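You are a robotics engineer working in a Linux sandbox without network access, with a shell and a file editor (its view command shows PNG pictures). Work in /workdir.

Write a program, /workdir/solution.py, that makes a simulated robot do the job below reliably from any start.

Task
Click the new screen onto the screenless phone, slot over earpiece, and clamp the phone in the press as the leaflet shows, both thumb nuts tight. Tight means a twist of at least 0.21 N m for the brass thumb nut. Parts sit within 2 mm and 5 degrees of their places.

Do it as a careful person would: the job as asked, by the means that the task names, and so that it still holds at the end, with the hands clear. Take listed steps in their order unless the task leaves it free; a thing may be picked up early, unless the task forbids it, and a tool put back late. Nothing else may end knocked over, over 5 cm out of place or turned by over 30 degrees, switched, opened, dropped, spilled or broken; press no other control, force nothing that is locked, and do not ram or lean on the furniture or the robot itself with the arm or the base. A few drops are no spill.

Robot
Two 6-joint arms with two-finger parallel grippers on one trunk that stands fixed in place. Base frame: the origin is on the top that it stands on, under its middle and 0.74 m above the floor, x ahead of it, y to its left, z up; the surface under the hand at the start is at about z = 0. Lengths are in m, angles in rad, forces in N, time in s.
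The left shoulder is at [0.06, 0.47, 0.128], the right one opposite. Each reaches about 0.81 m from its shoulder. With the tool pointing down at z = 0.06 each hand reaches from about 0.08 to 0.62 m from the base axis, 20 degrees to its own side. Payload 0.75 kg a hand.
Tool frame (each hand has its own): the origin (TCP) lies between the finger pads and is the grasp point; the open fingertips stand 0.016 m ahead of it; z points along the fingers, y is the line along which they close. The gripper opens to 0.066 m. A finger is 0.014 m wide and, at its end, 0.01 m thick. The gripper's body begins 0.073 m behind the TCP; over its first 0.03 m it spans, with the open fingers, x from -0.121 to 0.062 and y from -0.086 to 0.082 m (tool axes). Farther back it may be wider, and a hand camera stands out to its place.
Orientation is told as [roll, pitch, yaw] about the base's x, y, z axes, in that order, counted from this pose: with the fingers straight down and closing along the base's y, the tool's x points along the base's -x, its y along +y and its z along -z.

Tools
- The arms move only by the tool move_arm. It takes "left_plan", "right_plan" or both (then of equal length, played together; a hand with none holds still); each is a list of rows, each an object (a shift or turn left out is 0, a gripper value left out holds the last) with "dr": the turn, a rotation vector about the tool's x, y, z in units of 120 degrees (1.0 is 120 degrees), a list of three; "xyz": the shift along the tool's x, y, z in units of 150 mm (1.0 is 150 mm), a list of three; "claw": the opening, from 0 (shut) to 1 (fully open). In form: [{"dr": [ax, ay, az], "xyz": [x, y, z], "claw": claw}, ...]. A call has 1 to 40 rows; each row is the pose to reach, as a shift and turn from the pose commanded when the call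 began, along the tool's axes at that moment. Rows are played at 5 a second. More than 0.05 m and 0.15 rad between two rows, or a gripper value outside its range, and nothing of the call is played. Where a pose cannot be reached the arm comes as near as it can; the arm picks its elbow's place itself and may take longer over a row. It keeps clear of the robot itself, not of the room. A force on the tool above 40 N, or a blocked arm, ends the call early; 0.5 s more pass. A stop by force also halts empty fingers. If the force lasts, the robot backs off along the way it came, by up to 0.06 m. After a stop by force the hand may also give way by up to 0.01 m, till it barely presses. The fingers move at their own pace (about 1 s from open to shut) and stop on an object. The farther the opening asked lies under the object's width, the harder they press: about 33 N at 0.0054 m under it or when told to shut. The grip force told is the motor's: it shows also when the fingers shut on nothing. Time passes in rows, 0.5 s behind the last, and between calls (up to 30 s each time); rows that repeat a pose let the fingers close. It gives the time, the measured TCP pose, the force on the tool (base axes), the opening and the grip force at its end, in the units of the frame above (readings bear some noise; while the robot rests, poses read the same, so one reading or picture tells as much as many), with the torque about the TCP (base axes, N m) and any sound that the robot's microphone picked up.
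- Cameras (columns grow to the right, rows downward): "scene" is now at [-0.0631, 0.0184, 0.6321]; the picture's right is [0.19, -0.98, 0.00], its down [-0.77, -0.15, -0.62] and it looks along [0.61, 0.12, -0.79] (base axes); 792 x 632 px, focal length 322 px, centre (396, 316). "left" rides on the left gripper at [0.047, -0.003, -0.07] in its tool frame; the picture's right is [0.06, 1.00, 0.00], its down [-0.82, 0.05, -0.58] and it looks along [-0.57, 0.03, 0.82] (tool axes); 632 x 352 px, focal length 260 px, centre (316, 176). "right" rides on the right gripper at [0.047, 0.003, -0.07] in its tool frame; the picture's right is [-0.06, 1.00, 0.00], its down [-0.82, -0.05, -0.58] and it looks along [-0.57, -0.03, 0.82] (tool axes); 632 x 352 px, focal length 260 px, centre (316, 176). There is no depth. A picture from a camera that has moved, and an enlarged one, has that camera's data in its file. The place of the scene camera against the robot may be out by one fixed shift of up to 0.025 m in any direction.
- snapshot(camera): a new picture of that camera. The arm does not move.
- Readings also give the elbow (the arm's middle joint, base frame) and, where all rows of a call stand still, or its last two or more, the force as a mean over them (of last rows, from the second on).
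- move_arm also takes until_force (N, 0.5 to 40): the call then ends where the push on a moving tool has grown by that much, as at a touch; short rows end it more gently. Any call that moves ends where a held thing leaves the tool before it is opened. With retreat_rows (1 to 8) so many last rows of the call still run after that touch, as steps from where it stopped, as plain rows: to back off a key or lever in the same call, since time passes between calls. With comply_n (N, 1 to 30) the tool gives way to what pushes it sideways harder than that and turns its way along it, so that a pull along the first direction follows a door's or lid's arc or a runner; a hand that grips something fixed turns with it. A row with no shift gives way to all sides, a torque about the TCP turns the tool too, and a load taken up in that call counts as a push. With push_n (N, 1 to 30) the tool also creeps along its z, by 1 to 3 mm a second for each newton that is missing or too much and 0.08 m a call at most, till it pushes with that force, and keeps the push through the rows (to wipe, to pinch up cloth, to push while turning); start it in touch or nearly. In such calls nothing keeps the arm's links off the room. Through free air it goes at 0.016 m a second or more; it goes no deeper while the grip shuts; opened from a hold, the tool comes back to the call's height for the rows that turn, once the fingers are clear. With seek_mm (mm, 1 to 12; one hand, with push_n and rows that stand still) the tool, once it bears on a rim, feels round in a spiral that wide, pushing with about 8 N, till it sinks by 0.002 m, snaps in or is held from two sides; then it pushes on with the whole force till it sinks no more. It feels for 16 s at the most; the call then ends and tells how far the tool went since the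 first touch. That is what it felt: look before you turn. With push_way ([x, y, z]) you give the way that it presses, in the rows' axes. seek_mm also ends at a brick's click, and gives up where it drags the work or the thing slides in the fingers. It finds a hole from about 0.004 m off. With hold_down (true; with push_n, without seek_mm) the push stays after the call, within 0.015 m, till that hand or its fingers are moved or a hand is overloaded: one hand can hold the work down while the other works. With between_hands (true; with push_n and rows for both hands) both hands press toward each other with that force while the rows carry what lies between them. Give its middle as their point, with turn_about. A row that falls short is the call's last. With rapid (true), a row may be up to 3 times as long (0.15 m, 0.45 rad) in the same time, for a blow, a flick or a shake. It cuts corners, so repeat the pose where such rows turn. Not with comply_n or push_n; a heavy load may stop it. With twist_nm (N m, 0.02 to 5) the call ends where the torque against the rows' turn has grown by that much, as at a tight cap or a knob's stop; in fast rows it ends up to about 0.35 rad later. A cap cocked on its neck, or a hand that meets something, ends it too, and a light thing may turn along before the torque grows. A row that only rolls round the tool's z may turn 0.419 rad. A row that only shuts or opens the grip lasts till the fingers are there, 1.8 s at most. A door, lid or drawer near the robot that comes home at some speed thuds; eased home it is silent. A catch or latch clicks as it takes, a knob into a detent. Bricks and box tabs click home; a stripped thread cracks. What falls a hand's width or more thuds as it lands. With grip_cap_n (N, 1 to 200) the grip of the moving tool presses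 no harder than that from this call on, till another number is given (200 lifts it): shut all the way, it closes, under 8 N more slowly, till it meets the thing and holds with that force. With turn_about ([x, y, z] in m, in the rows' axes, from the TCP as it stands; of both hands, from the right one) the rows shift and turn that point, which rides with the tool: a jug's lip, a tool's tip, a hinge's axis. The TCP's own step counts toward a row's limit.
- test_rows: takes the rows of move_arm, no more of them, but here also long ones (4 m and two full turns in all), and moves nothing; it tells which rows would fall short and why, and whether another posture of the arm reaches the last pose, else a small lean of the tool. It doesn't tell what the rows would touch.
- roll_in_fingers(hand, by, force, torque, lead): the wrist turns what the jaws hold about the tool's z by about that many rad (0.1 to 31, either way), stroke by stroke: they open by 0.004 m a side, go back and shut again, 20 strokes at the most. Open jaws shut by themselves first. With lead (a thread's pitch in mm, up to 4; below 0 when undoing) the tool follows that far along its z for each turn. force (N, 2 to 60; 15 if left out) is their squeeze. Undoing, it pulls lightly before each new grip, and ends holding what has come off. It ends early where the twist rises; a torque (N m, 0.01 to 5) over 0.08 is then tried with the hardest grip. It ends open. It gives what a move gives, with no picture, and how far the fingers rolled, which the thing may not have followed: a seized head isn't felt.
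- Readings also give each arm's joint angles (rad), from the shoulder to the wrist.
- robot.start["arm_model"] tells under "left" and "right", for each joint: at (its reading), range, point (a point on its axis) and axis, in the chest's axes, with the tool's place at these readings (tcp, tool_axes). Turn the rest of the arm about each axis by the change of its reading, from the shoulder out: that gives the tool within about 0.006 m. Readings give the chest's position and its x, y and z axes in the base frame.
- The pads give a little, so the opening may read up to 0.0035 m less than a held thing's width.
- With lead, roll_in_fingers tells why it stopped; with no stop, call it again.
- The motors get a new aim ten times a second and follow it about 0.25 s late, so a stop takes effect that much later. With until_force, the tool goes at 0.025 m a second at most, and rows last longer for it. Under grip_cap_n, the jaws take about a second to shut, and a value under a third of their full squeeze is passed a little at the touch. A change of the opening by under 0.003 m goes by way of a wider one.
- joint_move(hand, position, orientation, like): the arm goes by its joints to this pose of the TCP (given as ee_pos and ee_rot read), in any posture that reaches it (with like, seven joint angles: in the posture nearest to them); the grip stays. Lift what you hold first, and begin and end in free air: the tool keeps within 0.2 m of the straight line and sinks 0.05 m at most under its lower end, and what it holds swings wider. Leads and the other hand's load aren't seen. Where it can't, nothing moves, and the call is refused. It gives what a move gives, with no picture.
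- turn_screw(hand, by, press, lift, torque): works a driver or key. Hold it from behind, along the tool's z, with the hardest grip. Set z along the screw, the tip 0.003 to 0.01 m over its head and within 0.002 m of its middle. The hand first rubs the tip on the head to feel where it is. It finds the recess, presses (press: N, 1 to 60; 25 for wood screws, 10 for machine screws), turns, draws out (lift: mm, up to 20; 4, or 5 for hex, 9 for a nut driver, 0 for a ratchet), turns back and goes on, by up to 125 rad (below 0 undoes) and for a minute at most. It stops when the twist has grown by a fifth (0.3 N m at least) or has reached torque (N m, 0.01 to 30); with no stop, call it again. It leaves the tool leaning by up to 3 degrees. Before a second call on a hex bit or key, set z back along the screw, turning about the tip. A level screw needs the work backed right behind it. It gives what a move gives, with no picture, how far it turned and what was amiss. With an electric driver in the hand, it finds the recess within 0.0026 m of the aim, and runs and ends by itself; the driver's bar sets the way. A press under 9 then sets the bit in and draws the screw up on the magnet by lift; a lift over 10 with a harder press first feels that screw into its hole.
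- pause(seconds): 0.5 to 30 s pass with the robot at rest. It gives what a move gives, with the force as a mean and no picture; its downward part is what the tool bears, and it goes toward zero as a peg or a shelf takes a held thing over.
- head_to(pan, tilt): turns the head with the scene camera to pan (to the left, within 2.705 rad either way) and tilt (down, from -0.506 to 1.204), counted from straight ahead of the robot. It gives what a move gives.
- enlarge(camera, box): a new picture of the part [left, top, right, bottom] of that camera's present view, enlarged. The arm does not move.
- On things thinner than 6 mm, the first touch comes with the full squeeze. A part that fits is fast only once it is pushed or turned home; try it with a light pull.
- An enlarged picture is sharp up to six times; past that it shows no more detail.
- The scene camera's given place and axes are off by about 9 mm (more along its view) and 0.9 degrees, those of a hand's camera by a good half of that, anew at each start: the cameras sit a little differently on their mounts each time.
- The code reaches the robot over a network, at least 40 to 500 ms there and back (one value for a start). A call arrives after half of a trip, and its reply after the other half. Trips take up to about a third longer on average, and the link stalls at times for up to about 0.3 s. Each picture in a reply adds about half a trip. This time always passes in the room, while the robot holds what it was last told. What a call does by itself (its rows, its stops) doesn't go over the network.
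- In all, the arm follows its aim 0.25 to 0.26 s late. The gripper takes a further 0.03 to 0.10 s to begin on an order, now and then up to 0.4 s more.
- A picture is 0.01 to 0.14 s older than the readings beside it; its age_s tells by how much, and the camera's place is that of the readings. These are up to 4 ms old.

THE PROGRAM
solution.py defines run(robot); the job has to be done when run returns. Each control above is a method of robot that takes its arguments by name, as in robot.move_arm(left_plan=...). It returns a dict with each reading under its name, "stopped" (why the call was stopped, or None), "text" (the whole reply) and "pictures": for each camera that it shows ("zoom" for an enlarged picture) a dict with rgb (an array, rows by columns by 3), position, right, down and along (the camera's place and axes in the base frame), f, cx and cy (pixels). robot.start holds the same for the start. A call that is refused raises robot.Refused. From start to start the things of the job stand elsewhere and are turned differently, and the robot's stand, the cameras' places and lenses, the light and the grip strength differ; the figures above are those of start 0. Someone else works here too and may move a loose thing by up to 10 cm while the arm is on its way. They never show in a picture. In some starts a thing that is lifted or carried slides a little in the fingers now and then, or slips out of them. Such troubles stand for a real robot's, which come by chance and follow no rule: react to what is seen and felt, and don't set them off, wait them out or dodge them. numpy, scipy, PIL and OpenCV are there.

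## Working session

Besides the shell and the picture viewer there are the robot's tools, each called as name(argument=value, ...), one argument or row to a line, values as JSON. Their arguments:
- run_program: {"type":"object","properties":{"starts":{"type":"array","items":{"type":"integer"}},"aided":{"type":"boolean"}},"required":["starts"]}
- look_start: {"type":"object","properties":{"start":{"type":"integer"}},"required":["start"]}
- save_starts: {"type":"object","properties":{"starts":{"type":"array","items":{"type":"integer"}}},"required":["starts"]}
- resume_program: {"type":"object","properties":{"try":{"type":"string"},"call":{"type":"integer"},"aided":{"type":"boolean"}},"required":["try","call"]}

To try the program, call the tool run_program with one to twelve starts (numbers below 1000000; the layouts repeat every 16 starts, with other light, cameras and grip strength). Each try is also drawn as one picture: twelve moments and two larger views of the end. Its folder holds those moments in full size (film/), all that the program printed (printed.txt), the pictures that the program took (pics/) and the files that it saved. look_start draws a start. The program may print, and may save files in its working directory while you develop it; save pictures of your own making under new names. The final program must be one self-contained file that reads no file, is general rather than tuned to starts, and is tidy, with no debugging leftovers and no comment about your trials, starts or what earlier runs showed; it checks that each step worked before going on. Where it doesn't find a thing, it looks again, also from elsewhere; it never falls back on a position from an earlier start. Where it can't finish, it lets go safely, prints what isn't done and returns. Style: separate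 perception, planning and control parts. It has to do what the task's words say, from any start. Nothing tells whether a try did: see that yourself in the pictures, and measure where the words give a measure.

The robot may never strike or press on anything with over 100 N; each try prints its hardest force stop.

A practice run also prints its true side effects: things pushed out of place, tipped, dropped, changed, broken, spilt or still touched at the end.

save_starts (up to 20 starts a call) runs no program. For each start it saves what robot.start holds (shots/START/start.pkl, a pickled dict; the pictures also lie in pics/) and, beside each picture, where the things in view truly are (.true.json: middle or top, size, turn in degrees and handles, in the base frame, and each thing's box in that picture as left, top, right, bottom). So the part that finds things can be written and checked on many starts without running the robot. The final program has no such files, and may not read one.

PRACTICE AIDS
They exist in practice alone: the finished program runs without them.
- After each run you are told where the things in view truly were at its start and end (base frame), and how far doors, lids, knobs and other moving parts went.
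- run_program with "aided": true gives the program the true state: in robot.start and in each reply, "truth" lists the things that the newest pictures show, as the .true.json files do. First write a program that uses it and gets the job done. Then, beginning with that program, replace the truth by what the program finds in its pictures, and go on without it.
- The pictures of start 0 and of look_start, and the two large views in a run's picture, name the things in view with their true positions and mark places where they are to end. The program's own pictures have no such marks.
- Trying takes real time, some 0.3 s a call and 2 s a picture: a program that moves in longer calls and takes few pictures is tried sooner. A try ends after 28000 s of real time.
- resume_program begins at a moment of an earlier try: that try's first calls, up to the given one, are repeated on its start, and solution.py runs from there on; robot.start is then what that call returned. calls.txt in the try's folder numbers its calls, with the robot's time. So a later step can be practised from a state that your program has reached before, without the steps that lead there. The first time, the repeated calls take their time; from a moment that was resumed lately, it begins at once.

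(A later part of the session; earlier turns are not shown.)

```bash
cd /workdir; cat src/g_job.py | sed -n 1,480p
```

```text
# =============================================================================
# The job
# =============================================================================

def offset_from(seat, part):
    """How a part lies against the nearest of the poses that are as good as its seat."""
    return min((between(T, part.world) for T in alike(part, seat)), key=lambda off: abs(off[5]))


def is_near(part, seat):
    off = offset_from(seat, part)
    return norm(off[:2]) < 10 * MM and norm(off[3:]) < 15 * DEG


def sits(part, seat):
    off = offset_from(seat, part)
    if not part.shape.symmetry:
        return norm(off[:2]) < 1.6 * MM and -10 * MM < off[2] < 2 * MM and norm(off[3:5]) < 8 * DEG
    level = norm(off[3:5] * (0.6 if is_slab(part) else 1, 1)) < 2 * DEG
    straight = abs(off[5]) < (1.2 if part.name == 'screen' else 3) * DEG
    return norm(off[:2]) < 1.6 * MM and -3.5 * MM < off[2] < 2 * MM and level and straight


class Handler:
    """Picks parts up and puts them down, with one arm at a time."""

    ATTEMPTS = 16
    CARRY_HEIGHT = 48 * MM
    SPOTS = [(0.3, 0.3), (0.3, -0.3), (0.14, 0.2), (0.14, -0.2), (0.44, 0.16), (0.44, -0.16), (0.24, 0.0),
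             (0.44, 0.44), (0.44, -0.44), (0.0, 0.24), (0.0, -0.24)]

    def __init__(self, arms, bench, planner, clicked):
        self.arms, self.bench, self.planner, self.clicked = arms, bench, planner, clicked

    def make_room_for(self, arm):
        for other in self.arms:
            if other is not arm:
                other.park()

    def locate(self, part):
        """Find a part anew: with the arms out of the way, else from above its last place, else all over the bench."""
        bench = self.bench
        self.make_room_for(None)
        bench.new_overview()
        if bench.find(part, fallen=True):
            return
        for x, y in [part.world[:2, 3]] + self.SPOTS:
            for arm, place in self.planner.lookouts(x, y):
                self.make_room_for(arm)
                arm.travel(place, claw=1.0)
                if bench.find(part, arm.picture(), (x - 0.13, x + 0.13, y - 0.13, y + 0.13), fallen=True):
                    return
        raise Trouble('the %s is not to be seen' % part.name)

    # ----- picking up -----

    def look_at_loose(self, arm, part, wide):
        demand(self.bench.sight_part(arm, part, wide), 'the %s is not where it was' % part.name)

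    def pick(self, part, move):
        arm = move.arm
        part.local = move.source
        over = (22 * MM if is_upset(part) else part.shape.top - apply(move.grasp, TIP_CORNERS)[:, 2].min()) + 7 * MM
        across = (part.world @ move.grasp)[:3, 1]
        along = np.cross(across, (0, 0, 1)) / np.hypot(*across[:2])
        up = np.cross(along, across)

        def target(height):
            return shifted(part.world @ move.grasp, height * up)

        def bring_to(height, sideways, upward, tries):
            scales = np.array([along * (0.3 if part.shape.symmetry else 1), across, up * sideways / upward])

            def miss(q):
                T = arm.true_pose(q)
                turn = between(target(0), T)[3:]
                return np.r_[scales @ apply(T - target(height), FINGER_TIP), turn * (0.11, 0.04, 0.04)]
            arm.settle(miss, lambda m: np.abs(m).max() < sideways, tries)

        self.make_room_for(arm)
        arm.travel(raised(target(0), (38 if is_upset(part) else 60) * MM), claw=opening_for(part) / FULL_GAP)
        self.look_at_loose(arm, part, wide=True)
        arm.go(target(over))
        self.look_at_loose(arm, part, wide=False)
        bring_to(over, max((opening_for(part) - part.shape.width) / 2 - 2.2 * MM, 1.3 * MM) / 1.5, 4 * MM, 5)
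        last = 1.5 * MM * move.scrapes
        arm.go(target(last), stride=5 * MM)
        demand((arm.hand.world - target(last))[2, 3] < 4.5 * MM, 'the fingers find no room beside the %s' % part.name)
        bring_to(last, 1.8 * MM, (1.5 if move.scrapes else 1) * MM, 3)
        if move.scrapes:
            arm.sink((arm.hand.world - target(0))[2, 3] + 2 * MM, rest=False)
            arm.ease(8)
        arm.grip(0)
        demand(self.holds(arm, part), 'the fingers missed the %s' % part.name)
        part.attach(arm.hand)
        arm.load = HANDLING[part.name].weight

    @staticmethod
    def holds(arm, part):
        return -5 * MM < arm.gap - part.shape.width < 2 * MM

    @staticmethod
    def overhang(part):
        """How far the fingertips reach below a held part."""
        return -apply(inv(part.local), TIP_CORNERS)[:, 2].min()

    def carry(self, arm, part, *places):
        """Take a held part by way of poses: low over the bench, and above the studs."""
        points = np.vstack([apply(part.local, cloud(part.shape, 15 * MM)), FINGER_TIP, *arm.hand.shape.corners])

        def lack(T):
            x, y, z = apply(inv(self.bench.press.world) @ T, points).T
            away = np.hypot(np.maximum(np.abs(x) - STUD_X, 0), y)
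            return (np.clip(STUD_TOP + 50 * MM - away, self.CARRY_HEIGHT, STUD_TOP + 14 * MM) - z).max()

        arm.travel(*(place @ inv(part.local) for place in places), lack=lack)

    # ----- putting down -----

    def look_at_held(self, arm, part, wide=False):
        demand(self.holds(arm, part), 'the %s slipped' % part.name)
        demand(self.bench.sight_stack(arm, part, wide), 'the %s is not to be seen in the hand' % part.name)

    def look_at_placed(self, arm, part, wide=False):
        demand(self.bench.sight_stack(arm, part, wide), 'the %s is not to be seen in the press' % part.name)

    def bring_over(self, arm, part, entry):
        """Bring a held part over its place in the press. The grip is checked before the part passes the studs."""
        def hand(height, beside=0.0):
            return shifted(entry(), (beside, 0, height)) @ inv(part.local)

        if norm(between(entry(), part.world) * (1, 1, 0, 0.05, 0.05, 0.05)) < 15 * MM:
            arm.go(raised(arm.hand.world, max(entry()[2, 3] - part.world[2, 3], 0) + 8 * MM))
        else:
            self.carry(arm, part, *self.planner.staging(arm, part, raised(entry(), max(55 * MM - entry()[2, 3], 0))))
            demand(self.holds(arm, part) and self.bench.sight_held(arm, part), 'the %s slipped' % part.name)
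            arm.go(hand(14 * MM, (part.world - entry())[0, 3]), hand(14 * MM))
        self.look_at_held(arm, part, wide=True)
        arm.go(hand(4 * MM))

    def line_up(self, arm, part, entry):
        """Hold the part a little above its entry, so that sinking by the shoulder brings it there."""
        ends = np.array([[-0.42, 0, 0], [0.42, 0, 0]]) * part.shape.length * (part.shape.symmetry > 0)

        def miss(q):
            held = arm.true_pose(q) @ part.local
            above = held[2, 3] - entry()[2, 3]
            off = apply(arm.true_pose(arm.by_shoulder(q, -above)) @ part.local, ends) - apply(entry(), ends)
            return np.r_[off[:, :2].ravel(), 0.3 * (above - 4 * MM), 0.03 * held[:2, 2]]

        def within(share):
            return lambda m: max(norm(m[:2]), norm(m[2:4]), *np.abs(m[4:])) < share * HANDLING[part.name].play

        for lap in range(4):
            arm.settle(miss, within(1.0 if lap else 1.3), 6)
            self.look_at_held(arm, part)
            if within(1.15 + 0.1 * lap)(miss(arm.q)):
                return
        demand(within(2)(miss(arm.q)), 'the %s does not line up' % part.name)

    def enter(self, arm, part, entry, end):
        """Start a held part into its guide, if it has one, toward the pose end(). After a miss, aim against it."""
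        ends, lead = [[-0.42 * part.shape.length, 0, 0], [0.42 * part.shape.length, 0, 0]], np.zeros(3)
        guided = (entry() - end())[2, 3] > 3 * MM
        for attempt in range(4):
            self.line_up(arm, part, lambda: shifted(entry(), lead))
            misses = []
            for most in (12 * MM, 5 * MM) if guided else (12 * MM,):
                arm.sink(min(part.world[2, 3] - end()[2, 3] + 0.5 * MM, most))
                if guided:
                    self.look_at_held(arm, part)
                misses.append((part.world - entry())[:3, 3] * (1, 1, 0))
                if guided and apply(part.world, ends)[:, 2].max() < entry()[2, 3] - 1.5 * MM:
                    return
            if not guided and norm(misses[0]) < (1.2 + 0.3 * attempt ** 2) * MM:
                return
            lead = np.clip(lead - (0.6 if guided else 0.3) * misses[0], -1 * MM, 1 * MM)
            arm.go(shifted(entry(), lead + (0, 0, 4 * MM)) @ inv(part.local))
        raise Trouble('the %s does not go in' % part.name)

    def slide_down(self, arm, part, end):
        """Lower a part along its guide. Where it binds, set it straight and go on."""
        def miss(q):
            off = between(end(), arm.true_pose(q) @ part.local)
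            return np.r_[off[:2], 0.05 * off[3:]]

        for attempt in range(4):
            if part.world[2, 3] < end()[2, 3] + 2.5 * MM:
                return
            if attempt:
                arm.follow([arm.q], 30 * MM)
                self.look_at_held(arm, part)
                arm.settle(miss, lambda m: np.abs(m).max() < 0.6 * MM, 3)
            arm.go(raised(end(), -0.5 * MM) @ inv(part.local), stride=6 * MM)

    @staticmethod
    def let_go(arm, part):
        part.attach(None)
        arm.grip(arm.gap + 7 * MM)
        arm.load = 0.0
        arm.go(raised(arm.hand.world, 35 * MM))

    def place(self, arm, part, seat):
        """Put a held part in the press, as far down as the fingertips can follow it."""
        sizes = HANDLING[part.name]

        def no_lower_than(height):
            return raised(seat(), max(height, sizes.ledge + 1 * MM + self.overhang(part)) - sizes.seat)

        entry, end = partial(no_lower_than, sizes.entry), partial(no_lower_than, sizes.seat)
        self.bring_over(arm, part, entry)
        self.enter(arm, part, entry, end)
        self.slide_down(arm, part, end)
        self.let_go(arm, part)
        part.local = raised(part.local, max(sizes.seat - part.world[2, 3], -10 * MM))
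        self.look_at_placed(arm, part)

    def set_down(self, arm, part, place):
        """Lay a held part on the bench."""
        place = raised(place, max(-apply(place @ inv(part.local), TIP_CORNERS)[:, 2].min(), -2 * MM))
        self.carry(arm, part, raised(place, 15 * MM))
        arm.go(place @ inv(part.local), stride=4 * MM)
        self.let_go(arm, part)

    def back_out(self, part, source):
        """After a trouble: put the part back if it is still held, and leave the hands empty."""
        for arm in self.arms:
            if part.rides_on(arm.hand) and arm.gap > 10 * MM:
                try:
                    self.set_down(arm, part, source)
                except Trouble as trouble:
                    print('While putting the %s back: %s.' % (part.name, trouble))
        self.bench.forget(part)
        for arm in self.arms:
            arm.load = 0.0
            if not arm.parked:
                arm.grip(max(opening_for(part), arm.gap))

    # ----- pressing -----

    def hover(self, part, arm, T):
        """Bring shut fingers just over the pose T, in which they touch a part in the press."""
        self.make_room_for(arm)
        arm.travel(raised(T, 15 * MM), claw=0.0)
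        self.look_at_placed(arm, part)
        arm.go(raised(T, 3 * MM))
        arm.settle(lambda q: (arm.true_pose(q) - T)[:2, 3], lambda m: norm(m) < 3 * MM, 2)

    def press_on(self, part, along, done):
        """Press on a part in the press with shut fingers, and then harder unless done() holds."""
        arm, T = self.planner.touch(part, along, 0)
        self.hover(part, arm, T)
        for depth in (10 * MM, 13 * MM):
            arm.sink(depth, rest=False)
            if done():
                break
        arm.go(raised(T, 30 * MM))
        self.look_at_placed(arm, part)

    def press_home(self, part, seat):
        """Press on the higher end of a slab that hangs on the studs."""
        for gently in (True, False):
            if sits(part, seat) or norm((part.world - seat)[:2, 3]) > 3 * MM or part.world[2, 3] > STUD_TOP - 5 * MM:
                return
            self.press_on(part, 45 * MM * np.clip(part.world[2, 0] / (2 * DEG), -1, 1), lambda: gently)

    def slide(self, screen, seat):
        """Slide the screen toward its seat with shut fingers: by its middle, or by an end if it is turned."""
        turned = abs(between(seat, screen.world)[5]) > 0.8 * DEG
        spots = np.array([(x * MM, 0, screen.shape.top) for x in ((-42, 42) if turned else (0,))])
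        shifts = (apply(seat, spots) - apply(screen.world, spots)) * (1, 1, 0)
        k = np.linalg.norm(shifts, axis=1).argmax()
        arm, T = self.planner.touch(screen, spots[k, 0], 0)
        self.hover(screen, arm, T)
        arm.wipe(shifts[k] * (1 + 3 * MM / max(norm(shifts[k]), 1 * MM)), 2.7)
        arm.go(raised(arm.hand.world, 30 * MM))
        screen.local = shifted(screen.local, shifts[k] / len(spots))
        self.look_at_placed(arm, screen, wide=True)

    def slide_home(self, screen, seat):
        """Slide a screen that lies a little off on the phone to its place."""
        for _ in range(5):
            on_phone = is_near(screen, seat) and abs((screen.world - seat)[2, 3]) < 4 * MM
            if self.clicked() or sits(screen, seat) or not on_phone:
                return
            self.slide(screen, seat)

    def see_home(self, part, seat):
        """Help a part that is nearly in its place. Tells whether it sits then."""
        if is_slab(part):
            self.press_home(part, seat)
        elif part is self.bench.screen:
            self.slide_home(part, seat)
        return sits(part, seat) or (part is self.bench.screen and self.clicked())

    # ----- parts that have gone astray -----

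    def inspect(self, part, seat):
        """Take a close look at a part that has been found anew."""
        arm, T = self.planner.touch(part, 0, 0)
        self.make_room_for(arm)
        arm.travel(raised(T, 40 * MM), claw=opening_for(part) / FULL_GAP)
        seen = self.bench.sight_fallen(arm, part)
        demand(seen or not is_near(part, seat), 'the %s is not to be seen in the press' % part.name)

    def drag(self, part, arm, T, shift):
        """Drag a part by pressing on its middle with shut fingers."""
        self.make_room_for(arm)
        arm.travel(raised(T, 25 * MM), claw=0.0)
        arm.go(raised(T, 3 * MM + 10 * MM * tilt_of(part.world)))
        arm.wipe(shift * (1 + 12 * MM / norm(shift)), 2.5 + HANDLING[part.name].weight)
        arm.go(raised(arm.hand.world, 30 * MM))

    # ----- whole moves -----

    def put_aside(self, part, move):
        demand(move is not None, 'the %s is out of reach' % part.name)
        self.pick(part, move)
        self.set_down(move.arm, part, move.goal)

    def attempt(self, part, seat, missed):
        """One try at bringing a part to its seat, or into a state from which it gets there. Tells whether it sits."""
        goals = alike(part, seat())
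        move = None if is_upset(part) else self.planner.best(part, goals, avoid=missed)
        hard = move is None or len(missed) >= (1 if tilt_of(part.world) > 2 * DEG else 2)
        stuck = hard and part.shape.symmetry and not self.lies_well(part, move)
        drag = self.planner.drag(part, goals) if stuck else None
        if drag is not None:
            missed.clear()
            self.drag(part, *drag)
        elif move is not None:
            missed.append(move.source @ move.grasp)
            self.pick(part, move)
            missed.clear()
            turn = inv(seat()) @ move.goal
            self.place(move.arm, part, lambda: seat() @ turn)
            return self.see_home(part, seat())
        else:
            self.put_aside(part, self.planner.tipping(part) if is_upset(part) else self.planner.relay(part, goals))
        self.bench.forget(part)
        return False

    def lies_well(self, part, move):
        """Whether a part can be taken as it lies, though no arm reaches both it and its seat."""
        return move is None and self.planner.best(part, [part.world]) is not None and tilt_of(part.world) < 2 * DEG

    def install(self, part, seat):
        """Bring a part to the pose seat(). After a trouble, begin again from wherever it has got to."""
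        missed = []
        for _ in range(self.ATTEMPTS):
            lost = part not in self.bench.known
            if lost:
                self.locate(part)
            source = part.world
            try:
                if lost:
                    self.inspect(part, seat())
                if self.see_home(part, seat()) or self.attempt(part, seat, missed):
                    self.bench.stack.append(part)
                    return
            except Trouble as trouble:
                print('Trying again: %s.' % trouble)
                self.back_out(part, source)
        raise Trouble('the %s does not come to its place' % part.name)


class Turner:
    """Runs the nuts down their studs and tightens them, by strokes of the wrist."""

    STROKE, STEP, FINE_STEP = 4.7, 0.27, 0.08
    LAPS = 2 * [1.2] + [0.4] + 21 * [0.8] + 20 * [1.6]
    WRIST_STIFFNESS, WRIST_PLAY = 8.5, 0.006
    BEARING, TIGHT, FIRM = 0.17, 0.28, 0.345
    ROOM, SEEN_DOWN = 0.6 * MM, 2.5 * MM
    OPENING = 38 * MM

    def __init__(self, bench, planner, handler):
        self.bench, self.planner, self.handler, self.clicked = bench, planner, handler, handler.clicked

    def on_stud(self, k, height):
        return level_over(self.bench.press, height) @ pose((k * STUD_X, 0, 0))

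    def stand_upright(self, nut, height):
        nut.local = self.on_stud(np.sign(apply(inv(self.bench.press.world), nut.world[:3, 3])[0]), height)

    def seen_height(self, arm, nut):
        """How high the pictures show a nut above the plate."""
        counted = nut.local
        for _ in range(3):
            if self.bench.sight_nut(arm, nut):
                height, nut.local = nut.world[2, 3] - PLATE_TOP, counted
                return height
            arm.go(raised(arm.hand.world, 12 * MM) @ pose(turn=(0, 0, 0.4)))
        raise Trouble('a nut is not on its stud')

    def centre_on(self, arm, nut, tolerance):
        """Set the wrist's own axis on the nut's, however the wrist is rolled."""
        goal = apply(self.planner.turner(nut)[1], (0, 0, 13 * MM))

        def miss(q):
            T = arm.true_pose(q * (np.arange(6) != ROLL))
            return np.r_[(apply(T, (0, 0, 13 * MM)) - goal) * (1, 1, 0.5), 0.04 * T[:2, 2]]

        arm.settle(miss, lambda m: np.abs(m).max() < tolerance, 4)

    def go_to(self, nut, look):
        """Bring open fingers round a nut on its stud."""
        arm, T = self.planner.turner(nut)
        if norm((arm.hand.world - T)[:3, 3]) > 5 * MM:
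            self.handler.make_room_for(arm)
            arm.travel(raised(T, 25 * MM), claw=40 * MM / FULL_GAP)
            if look:
                self.seen_height(arm, nut)
            arm.go(raised(T, 20 * MM), T, stride=7 * MM)
        self.centre_on(arm, nut, 0.9 * MM)
        return arm

    def take_hold(self, arm, nut):
        arm.grip(0)
        demand(self.handler.holds(arm, nut), 'the fingers missed a nut')

    def twist(self, arm):
        """The twist on the nut, from the wrist's reading and from how far it trails its aim."""
        return (arm.reply[arm.side + '_torque'][2] + self.WRIST_STIFFNESS * (arm.roll_lag - self.WRIST_PLAY)) / 2

    def spin(self, arm, nut, angle):
        """Turn a free nut, clockwise or back. Tells whether it ran all the way."""
        count = int(np.ceil(abs(angle) / self.STROKE))
        end, free = angle / count / 2, True
        for _ in range(count):
            if free:
                arm.roll_to(-end, self.OPENING)
                self.centre_on(arm, nut, 1.3 * MM)
                self.take_hold(arm, nut)
                free = arm.roll_to(end, twist_nm=0.2 if angle > 0 else 0.7)
                nut.local = raised(nut.local, -(arm.wound + end) * THREAD_LEAD)
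        arm.roll_to(0, self.OPENING)
        return free

    def run_down(self, nut):
        """Run a nut that lies on its thread down until it is just short of the plate."""
        start = HANDLING['nut'].seat
        self.stand_upright(nut, start if nut.world[2, 3] > start - 2 * MM else nut.world[2, 3])
        for lap in range(4):
            arm = self.go_to(nut, look=not lap)
            free = self.spin(arm, nut, max(nut.world[2, 3] - PLATE_TOP - self.ROOM, 0.1 * MM) / THREAD_LEAD)
            height = self.seen_height(arm, nut)
            if height < self.SEEN_DOWN:
                self.stand_upright(nut, PLATE_TOP + self.ROOM)
                return
            self.stand_upright(nut, PLATE_TOP + height - 1.2 * MM)
            if not free:
                self.spin(self.go_to(nut, look=False), nut, -np.pi)
        raise Trouble('a nut does not run down')

    def turn_on(self, nut, angle, look):
        """Turn a nut on in steps, fine ones once it bears, and no further if the screen pops. Gives the last twist."""
        arm = self.go_to(nut, look)
        aim, twist, most = -angle / 2, 0.0, 0.0
        arm.roll_to(aim)
        self.take_hold(arm, nut)
        held = self.clicked()
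        while most < self.FIRM and aim < angle / 2 + (0.5 if most > self.BEARING else -0.1) and self.clicked() >= held:
            aim += self.FINE_STEP if most > self.BEARING else min(self.STEP, angle / 2 - aim)
            arm.roll_to(aim)
            twist = self.twist(arm)
            most = max(most, twist)
        if most > self.BEARING:
            arm.roll_to(arm.wound)
        arm.grip(self.OPENING)
        return twist

    def tighten(self, nuts):
        """Turn the nuts by turns until each withstands the twist after the other. Gives their last twists.

        A nut that gets ahead tips the plate, and the screen pops. Then the other one catches up first.
        """
        nut, ahead, tight, look = nuts[0], None, [], False
        for visit, lap in enumerate(self.LAPS):
            held = self.clicked()
```

```bash
cd /workdir; sed -n 480,640p src/g_job.py
```

```text
            held = self.clicked()
            try:
                twist = self.turn_on(nut, lap, look or visit % 16 > 13)
                tight, look = tight + [twist] if twist > self.TIGHT else [], False
            except Trouble as trouble:
                print('Trying again: %s.' % trouble)
                self.handler.make_room_for(None)
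                tight, look = [], True
            if len(tight) == 3:
                return tight[1:]
            ahead = None if self.clicked() or tight else nut if held else ahead
            nut = next(other for other in nuts if other is not (ahead or nut))
        raise Trouble('a nut does not come tight')

    def loosen(self, nuts):
        for nut in 2 * nuts:
            self.spin(self.go_to(nut, look=False), nut, -1.2)


class Job:
    """The steps of the leaflet."""

    def __init__(self, robot):
        self.robot, self.sounds = robot, []
        self.arms = [Arm(robot, side, self.sounds) for side in ('left', 'right')]
        self.bench = Bench(robot, self.arms)
        self.planner = Planner(self.bench, self.arms)
        self.handler = Handler(self.arms, self.bench, self.planner, self.clicked)
        self.turner = Turner(self.bench, self.planner, self.handler)

    def get_ready(self):
        bench = self.bench
        self.handler.make_room_for(None)
        bench.survey()
        x, y = bench.press.world[:2, 3]
        for arm, beside, height in [(self.arms[0], 0.13, 0.16), (self.arms[1], -0.13, 0.16), (self.arms[0], 0.09, 0.2)]:
            self.handler.make_room_for(arm)
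            arm.travel(flat(x, y + beside, height, -np.sign(beside) * np.pi / 2) @ DOWN)
            if bench.align_with_arm(arm):
                return
        raise Trouble('the hand cameras do not find the press')

    def lay_on(self, part, below, turn=0.0):
        self.handler.install(part, lambda: level_over(below, HANDLING[part.name].seat) @ flat(0, 0, 0, turn))

    def fit_mould(self):
        self.lay_on(self.bench.mould, self.bench.press)

    def fit_phone(self):
        """The earpiece goes to the left, as on the leaflet."""
        mould = self.bench.mould
        self.lay_on(self.bench.phone, mould, 0 if np.sin(yaw_of(mould.world)) < 0 else np.pi)

    def lay_screen(self):
        self.lay_on(self.bench.screen, self.bench.phone)

    def clicked(self):
        return [sound for sound in self.sounds if sound in ('snap', 'pop')][-1:] == ['snap']

    def click_screen(self):
        """Press in the middle and at the ends. A screen that does not click then is caught on the phone's rim."""
        screen = self.bench.screen
        for _ in range(6):
            try:
                for along in (0, 35 * MM, -35 * MM):
                    self.handler.press_on(screen, along, self.clicked)
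                    if self.clicked():
                        return
                self.handler.slide(screen, level_over(self.bench.phone, HANDLING['screen'].seat))
            except Trouble as trouble:
                print('While pressing on the screen: %s.' % trouble)
            if self.clicked():
                return
            print('Trying again: the screen does not click.')
            self.bench.forget(screen)
            self.lay_screen()
        raise Trouble('the screen does not click')

    def fit_pad(self):
        self.lay_on(self.bench.pad, self.bench.press)

    def fit_plate(self):
        self.lay_on(self.bench.plate, self.bench.press)

    def pair_nuts(self):
        """Each nut with the stud that it is brought to most easily."""
        for nut in self.bench.nuts:
            if nut not in self.bench.known:
                self.handler.locate(nut)

        def cost(nut, k):
            move = self.planner.best(nut, alike(nut, self.turner.on_stud(k, HANDLING['nut'].seat)))
            return 20 if move is None else move.cost

        return min((list(zip(self.bench.nuts, sides)) for sides in ((1, -1), (-1, 1))),
                   key=lambda pairs: sum(cost(*pair) for pair in pairs))

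    def fit_nut(self, nut, k):
        for _ in range(3):
            self.handler.install(nut, lambda: self.turner.on_stud(k, HANDLING['nut'].seat))
            try:
                return self.turner.run_down(nut)
            except Trouble as trouble:
                print('Trying again: %s.' % trouble)
                self.handler.back_out(nut, nut.world)
        raise Trouble('a nut does not run down')

    def fit_nuts(self):
        for nut, k in self.pair_nuts():
            self.fit_nut(nut, k)

    def tighten_nuts(self):
        """Uneven pressure can unclick the screen. Then it is pressed on anew."""
        nuts = [body for body in reversed(self.bench.stack) if body in self.bench.nuts]
        twists = self.turner.tighten(nuts)
        for _ in range(2):
            if not self.clicked():
                print('Trying again: the screen has come loose.')
                self.turner.loosen(nuts)
                twists = self.turner.tighten(nuts[::-1])
        demand(self.clicked(), 'the screen has come loose')
        print('The screen is on and clamped. The nuts withstood %.2f and %.2f N m.' % tuple(twists))

    def steps(self):
        return [('look at the bench', self.get_ready), ('put the mould on the studs', self.fit_mould),
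                ('lay the phone in the mould', self.fit_phone), ('lay the screen on the phone', self.lay_screen),
                ('click the screen on', self.click_screen), ('lay the pad on', self.fit_pad),
                ('lay the plate on', self.fit_plate), ('run the nuts down', self.fit_nuts),
                ('tighten the nuts', self.tighten_nuts)]

    def withdraw(self):
        """Open the fingers and take the hands away."""
        for arm in self.arms:
            try:
                if not arm.parked:
                    arm.grip(max(arm.gap + 7 * MM, 40 * MM))
                arm.park()
            except Trouble as trouble:
                print('While withdrawing: %s.' % trouble)


def run(robot):
    job = Job(robot)
    steps = job.steps()
    for k, (_, step) in enumerate(steps):
        try:
            step()
        except (Trouble, robot.Refused) as trouble:
            print('Stopped: %s. Not done: %s.' % (trouble, ', '.join(name for name, _ in steps[k:])))
            break
    job.withdraw()
```

```bash
cd /workdir; cat src/a_head.py src/b_shapes.py
```

```text
"""Fit a new screen to a phone and clamp it in the screen press.

The program has four parts: geometry (poses and the shapes of the things),
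perception (finding those shapes in pictures), control (moving the soft arms
precisely) and planning (grasps and the steps of the leaflet).
"""
import re
from collections import namedtuple
from functools import lru_cache, partial
from itertools import product
from operator import itemgetter

import cv2
import numpy as np
from scipy.spatial import ConvexHull
from scipy.spatial.transform import Rotation

MM = 1e-3
DEG = np.pi / 180
FIRST = itemgetter(0)


# =============================================================================
# Geometry
# =============================================================================

def pose(position=(0, 0, 0), turn=(0, 0, 0)):
    """A 4 x 4 pose from a position and a rotation vector."""
    T = np.eye(4)
    T[:3, :3] = cv2.Rodrigues(np.array(turn, float))[0]
    T[:3, 3] = position
    return T


def inv(T):
    out = np.eye(4)
    out[:3, :3] = T[:3, :3].T
    out[:3, 3] = -T[:3, :3].T @ T[:3, 3]
    return out


def between(A, B):
    """Shift and turn (six numbers) from pose A to pose B, in A's axes."""
    D = inv(A) @ B
    return np.r_[D[:3, 3], Rotation.from_matrix(D[:3, :3]).as_rotvec()]


def moved(T, step):
    """The pose T after a shift and turn in its own axes."""
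    return T @ pose(step[:3], step[3:])


def shifted(T, shift):
    """The pose T after a shift in the base's axes."""
    return pose(shift) @ T


def raised(T, height):
    return shifted(T, (0, 0, height))


def apply(T, points):
    return np.asarray(points, float) @ T[:3, :3].T + T[:3, 3]


def flat(x, y, z, yaw):
    return pose((x, y, z), (0, 0, yaw))


def yaw_of(T):
    return np.arctan2(T[1, 0], T[0, 0])


def tilt_of(T):
    return np.arccos(np.clip(T[2, 2], -1, 1))


def wrap(angle):
    return (angle + np.pi) % (2 * np.pi) - np.pi


def norm(v):
    return float(np.linalg.norm(v))


def is_within(step, shift, turn):
    return norm(step[:3]) < shift and norm(step[3:]) < turn


def spread(xy, z, tilt, yaw):
    """Standard deviations of a pose, given in mm and degrees."""
    return np.array([xy * MM, xy * MM, z * MM, tilt * DEG, tilt * DEG, yaw * DEG])


ANY = (0, 0, 0)
LIGHTER = (0.58, 0.58, 0.58)
DARKER = (-0.58, -0.58, -0.58)
BLUER = (-0.7, 0, 0.7)
LESS_RED = (-0.8, 0.6, 0)
REDDER = (1, 0, 0)


class Shape:
    """What a camera can see of a thing. Sizes are given in mm and kept in m.

    Edges are points with a tangent. Their contrast is the change of colour
    from the left of the tangent to its right, or ANY. Rods are upright
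    cylinders, whose outline depends on the view. Solids hide what is behind
    them. Patches (class, weight, x0, x1, y0, y1) tell the colours from above.
    """

    def __init__(self, length=0.0, width=0.0, top=0.0, symmetry=np.pi):
        self.length, self.width, self.top = length * MM, width * MM, top * MM
        self.symmetry = symmetry
        self.edges = np.zeros((0, 10))
        self.rods = []
        self.solids = []
        self.corners = []
        self.patches = []

    def _add(self, points, tangents, contrast, weight):
        rest = np.tile(np.r_[contrast, weight], (len(points), 1))
        self.edges = np.vstack([self.edges, np.c_[points * MM, tangents, rest]])

    def line(self, a, b, count, contrast=ANY, weight=1.0):
        a, b = np.array(a, float), np.array(b, float)
        t = (np.arange(count) + 0.8) / (count + 0.6)
        self._add(a + t[:, None] * (b - a), np.tile((b - a) / norm(b - a), (count, 1)), contrast, weight)

    def ring(self, x, y, z, radius, count, contrast=ANY, weight=1.0, start=0.0, sweep=2 * np.pi):
        a = start + sweep * (np.arange(count) + 0.5) / count
        points = np.c_[x + radius * np.cos(a), y + radius * np.sin(a), np.full(count, z)]
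        self._add(points, np.c_[-np.sin(a), np.cos(a), np.zeros(count)], contrast, weight)

    def frame(self, x0, x1, y0, y1, z, counts, contrast=ANY, weight=1.0, corner=0.0):
        """A level rectangle, with round corners if their radius is given."""
        c = corner
        self.line((x0 + c, y0, z), (x1 - c, y0, z), counts[0], contrast, weight)
        self.line((x1, y0 + c, z), (x1, y1 - c, z), counts[1], contrast, weight)
        self.line((x1 - c, y1, z), (x0 + c, y1, z), counts[0], contrast, weight)
        self.line((x0, y1 - c, z), (x0, y0 + c, z), counts[1], contrast, weight)
        if c:
            for k, (x, y) in enumerate([(x1 - c, y1 - c), (x0 + c, y1 - c), (x0 + c, y0 + c), (x1 - c, y0 + c)]):
                self.ring(x, y, z, c, 3, contrast, weight, k * np.pi / 2, np.pi / 2)

    def rod(self, x, y, z0, z1, radius, count, weight=1.0):
        self.rods.append((x * MM, y * MM, z0 * MM, z1 * MM, radius * MM, count, weight))

    def hull(self, points):
        self.corners.append(np.array(points, float) * MM)
        self.solids.append(np.unique(ConvexHull(self.corners[-1]).equations.round(7), axis=0))

    def block(self, x0, x1, y0, y1, z0, z1, corner=0.0):
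        c = 0.6 * corner
        outline = [(x, y) for x in (x0 + c, x1 - c) for y in (y0, y1)]
        outline += [(x, y) for x in (x0, x1) for y in (y0 + c, y1 - c)]
        self.hull([(x, y, z) for x, y in outline for z in (z0, z1)])

    def drum(self, x, y, z0, z1, radius):
        angles = np.arange(16) * np.pi / 8
        self.hull([(x + radius * np.cos(a), y + radius * np.sin(a), z) for a in angles for z in (z0, z1)])

    def sole(self, inset=0.0):
        """Points all over the underside."""
        x, y = self.length / 2 - inset, self.width / 2 - inset
        points = np.array([(a, b, 0) for a in np.linspace(-x, x, int(x / (4 * MM)) + 3) for b in np.linspace(-y, y, 7)])
        return points if self.symmetry else points[np.linalg.norm(points, axis=1) < 1.01 * x]

    def lowest(self, T):
        """The height of the lowest corner at a pose."""
        return apply(T, np.vstack(self.corners))[:, 2].min()

    def edges_from(self, eye):
        """All edges, with the rods' outlines as seen from a point."""
        parts = [self.edges]
        for x, y, z0, z1, radius, count, weight in self.rods:
            bearing = np.arctan2(eye[1] - y, eye[0] - x)
            half = np.arccos(min(1.0, radius / max(np.hypot(eye[0] - x, eye[1] - y), 1e-6)))
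            for a in (bearing - half, bearing + half):
                rows = np.tile([x + radius * np.cos(a), y + radius * np.sin(a), 0, 0, 0, 1, *ANY, weight], (count, 1))
                rows[:, 2] = z0 + (z1 - z0) * (np.arange(count) + 0.5) / count
                parts.append(rows)
        return np.vstack(parts)


class Body:
    """A shape (or a camera) with its pose, which may ride on another body."""

    def __init__(self, name, shape=None, local=None, parent=None):
        self.name, self.shape, self.parent = name, shape, parent
        self.local = np.eye(4) if local is None else local

    @property
    def world(self):
        return self.local if self.parent is None else self.parent.world @ self.local

    def attach(self, parent):
        world = self.world
        self.parent = parent
        self.put(world)

    def put(self, world):
        self.local = world if self.parent is None else inv(self.parent.world) @ world

    def rides_on(self, other):
        return self is other or (self.parent is not None and self.parent.rides_on(other))

    def distance(self, points):
        """How far the nearest of the points is from the solids (negative inside)."""
        local = apply(inv(self.world), points)
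        return min((local @ planes[:, :3].T + planes[:, 3]).max(axis=1).min() for planes in self.shape.solids)

    def tops(self, points):
        """How high the solids reach above the table at the points' places."""
        T, tops = inv(self.world), np.zeros(len(points))
        feet = apply(T, points * (1, 1, 0))
        for planes in self.shape.solids:
            slope = planes[:, :3] @ T[:3, 2]
            slope[np.abs(slope) < 1e-6] = 1e-6
            z = -(feet @ planes[:, :3].T + planes[:, 3]) / slope
            high, low = z[:, slope > 0].min(axis=1), z[:, slope < 0].max(axis=1)
            tops = np.maximum(tops, high * (high > low))
        return tops


def level_over(body, height):
    """A level pose over a body, at a height above the table."""
    return flat(*body.world[:2, 3], height, yaw_of(body.world))


STUD_X, STUD_TOP = 84 * MM, 61 * MM
RIB_TOP, RIB_SPACING = 14 * MM, 82 * MM
THREAD_LEAD = 1.25 * MM / (2 * np.pi)
WHEEL_MIDDLE = np.array([0, 0, 9.9]) * MM
FINGER_TIP = np.array([4.0, 0, 15.8]) * MM
FULL_GAP = 66 * MM


def surround(colour, half_length, half_width, weight, pieces=1):
    """Patches that ask for another colour all round a rectangle, whose long sides may be cut in pieces."""
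    x, y, cuts = half_length, half_width, np.linspace(-half_length, half_length, pieces + 1)
    boxes = [(a, b, *side) for a, b in zip(cuts, cuts[1:]) for side in ((y + 5, y + 9), (-y - 9, -y - 5))]
    boxes += [(x + 5, x + 9, -y, y), (-x - 9, -x - 5, -y, y)]
    return [(colour, -weight / len(boxes), *box) for box in boxes]


def press_shape():
    x, y = 111.65, 45.25
    s = Shape(2 * x, 2 * y, 14)
    s.frame(-x, x, -y, y, 13.3, (30, 14))
    s.frame(-x, x, -y, y, 0.5, (14, 6), weight=0.3)
    s.block(-x, x, -y, y, 0, 13.3)
    for k in (-1, 1):
        s.line((k * 133.5, -11.7, 5.5), (k * 133.5, 11.7, 5.5), 5)
        for j in (-1, 1):
            s.line((k * x, j * 11.7, 5.5), (k * 133.5, j * 11.7, 5.5), 4)
        s.ring(k * 124, 0, 8.8, 4.5, 10, weight=0.5)
        s.block(k * x, k * 133.5, -11.7, 11.7, 0, 5.4)
        s.rod(k * 84, 0, 15, 58.8, 3.9, 16)
        s.ring(k * 84, 0, 13.8, 3.9, 12)
        s.ring(k * 84, 0, 43.6, 3.9, 12, weight=0.5)
        s.ring(k * 84, 0, 60.8, 2.9, 12)
        s.drum(k * 84, 0, 13.8, 58.8, 3.9)
    s.patches = [('grey', 1, -108, 108, -42, 42)] + surround('grey', 111, 45, 0.9)
    return s


def mould_shape():
    x, y, floor, wall = 96.9, 25.9, 7.7, 11.8
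    s = Shape(2 * x, 2 * y, 8)
    s.block(-x, x, -y, y, 0, floor)
    for k in (-1, 1):
        s.ring(k * 84, 0, floor, 4.87, 16)
        for z, weight in ((floor, 1), (0.2, 0.4)):
            s.line((k * x, -y, z), (k * x, y, z), 10, weight=weight)
            s.line((-48.8, k * y, z), (48.8, k * y, z), 18, weight=weight)
            for j in (-1, 1):
                s.line((k * 65.7, j * y, z), (k * x, j * y, z), 6, weight=weight)
        for end in (64, 65.7):
            s.line((k * end, -30, wall), (k * end, 30, wall), 8, weight=0.5)
        s.block(k * 48.8, k * 65.7, -32.8, 32.8, 0, floor)
        s.block(k * 64, k * 65.7, -32.8, 32.8, 0, wall)
        for j in (-1, 1):
            s.line((k * 48.8, j * 32.8, wall), (k * 65.7, j * 32.8, wall), 4)
            s.line((k * 48.8, j * 32.8, 0.2), (k * 65.7, j * 32.8, 0.2), 4, weight=0.4)
            s.line((k * 48.8, j * 31, wall), (k * 64, j * 31, wall), 3, weight=0.4)
            s.line((k * 48.8, j * y, floor), (k * 48.8, j * 30, floor), 2)
            s.block(k * 48.8, k * 65.7, j * 31, j * 32.8, 0, wall)
    s.patches = [('green', 1, -94, 94, -22, 22)] + surround('green', 97, 29, 0.5)
    return s


def slab_shape(x, y, top, colour):
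    """The pad or the plate: a slab with a hole for each stud."""
    s = Shape(2 * x, 2 * y, top)
    s.frame(-x, x, -y, y, top - 0.3, (32, 12))
    s.frame(-x, x, -y, y, 0.25, (24, 8), weight=0.4)
    s.block(-x, x, -y, y, 0, top - 0.3)
    for k in (-1, 1):
        s.ring(k * 84, 0, top - 0.3, 4.85, 16)
    s.patches = [(colour, 1, 3 - x, x - 3, 3 - y, y - 3)] + surround(colour, x, y + 3, 1.4, pieces=2)
    return s


def phone_shape():
    """The open phone, with its earpiece toward -x."""
    x, y, floor = 62.45, 29.42, 5.5
    s = Shape(2 * x, 2 * y, floor, symmetry=2 * np.pi)
    s.frame(-x, x, -y, y, 6.7, (18, 8), LESS_RED, 0.5, corner=7.9)
    s.frame(-58.67, 58.67, -25.58, 25.58, floor, (18, 8), DARKER, 0.7, corner=4.7)
    s.frame(-22.05, 46.1, -20, 20, floor, (16, 10), LIGHTER)
    s.frame(-44.1, -30.1, -14, 14, floor, (4, 8), BLUER)
    s.frame(-56.1, -51.1, -8, 8, floor, (1, 4), LIGHTER)
    s.ring(-53.6, 15, floor, 2.3, 8, LIGHTER)
    s.block(-x, x, -y, y, 0, floor, corner=7.9)
    s.patches = [('brass', 0.6, -42, -32, -12, 12), ('dim', 0.4, -19, 43, -17, 17), ('brass', -0.5, -24, 50, -22, 22),
                 ('brass', -0.3, -58, -50, -20, 20), ('dark', -0.2, -28, -25, -20, 20), ('dark', -0.2, 49, 55, -20, 20)]
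    return s


def screen_shape():
    """The screen, with its slot toward -x."""
    x, y, top = 61, 28.13, 2
    s = Shape(2 * x, 2 * y, top, symmetry=2 * np.pi)
    s.frame(-x, x, -y, y, top, (18, 10), DARKER, 0.7, corner=7)
    s.frame(-45.76, 45.76, -25.3, 25.3, top, (20, 12), LIGHTER)
    s.frame(47.8, 57.7, -26.8, -15, top, (3, 3), REDDER)
    s.frame(-54.75, -51.9, -5.5, 5.5, top, (0, 3), LIGHTER)
    s.ring(-53.3, 14.9, top, 1.57, 6, LIGHTER)
    s.block(-x, x, -y, y, 0, top, corner=7)
    s.patches = [('dim', 0.35, -42, 42, -22, 22), ('white', 0.2, -58, -49, -24, -10), ('white', 0.2, 49, 58, -8, 24),
                 ('green', 0.25, 50, 56, -24, -16), ('green', -0.3, -58, 44, -24, 24),
                 ('white', -0.2, -42, 42, -22, 22)]
    return s


def nut_shape():
    """A thumb nut: a wheel with a hub under it."""
    s = Shape(30, 30, 16, symmetry=0)
    s.ring(0, 0, 15.55, 15, 40)
    s.ring(0, 0, 15.55, 4.35, 16)
    s.ring(0, 0, 4.2, 15, 32, weight=0.6)
    s.ring(0, 0, 0.1, 8.7, 24)
    s.ring(0, 0, 0.1, 4.35, 16)
    s.rod(0, 0, 5, 14.5, 15, 4, 0.5)
    s.drum(0, 0, 4.2, 15.55, 15)
    s.drum(0, 0, 0.1, 4.2, 8.7)
    s.patches = [('brass or glare', 1, -10, 10, -10, 10)] + surround('brass or glare', 15, 15, 0.7)
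    return s


def mat_shape(x, y, rows, half_length):
    """A mat with its middle at x, y, and the raised blocks on which parts are laid out."""
    s = Shape()
    s.block(x - 115, x + 115, y - 125, y + 125, 0, 4)
    for row in rows:
        s.block(-half_length, half_length, row - 21.5, row + 21.5, 0, 14)
    return s


def robot_shape(shoulders):
    """The feet of the mast and of the arms."""
    s = Shape()
    s.drum(0, 0, 0, 250, 30)
    s.drum(0, 0, 0, 25, 60)
    for x, y, _ in shoulders:
        s.drum(x / MM, y / MM, 0, 180, 92)
        s.drum(x / MM, y / MM, 0, 20, 105)
    return s


def finger_shape(k):
    """The finger on the tool's side k (1 or -1), in the tool's axes with the gripper shut."""
    s = Shape()
    s.line((8, -k * 0.13, 15.85), (-0.84, -k * 0.2, 15.72), 10)
    s.line((-0.84, -k * 0.2, 15.72), (-18.88, k * 4.73, -35), 30)
    s.line((8.82, k * 2.0, 15.84), (16.1, k * 17.4, -20), 30)
    s.line((2.4, k * 1.9, -1.3), (7.16, k * 4.15, -25), 12)
    return s


def blade_shape(k):
    """The room that a finger takes, a little widened."""
    s = Shape()
    s.hull([(x, k * y, z) for x, y, z in [(-1.5, -0.8, 16.5), (9.6, -0.8, 16.5), (-1.5, 2.8, 16.5), (9.6, 2.8, 16.5),
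                                         (-27, 6, -55), (-27, 28, -55), (24, 6, -55), (24, 30, -55),
                                         (18, 20, -22), (-15, 20, -22)]])
    s.block(10, 27, k * 3, k * 27, -55, -30)
    s.block(-30, 28, k * 3, k * 45, -75, -55)
    return s


def gripper_shape():
    """The room that the gripper's body takes: rail, housing, camera and wrist."""
    s = Shape()
    s.block(-30, 30, -86, 86, -105, -73)
    s.block(-121, -30, -30, 30, -150, -73)
    s.hull([(x, y, z) for x, z in [(30, -82), (64, -58), (77, -77), (43, -101)] for y in (-22, 22)])
    s.block(-40, 40, -45, 45, -240, -105)
    return s
```

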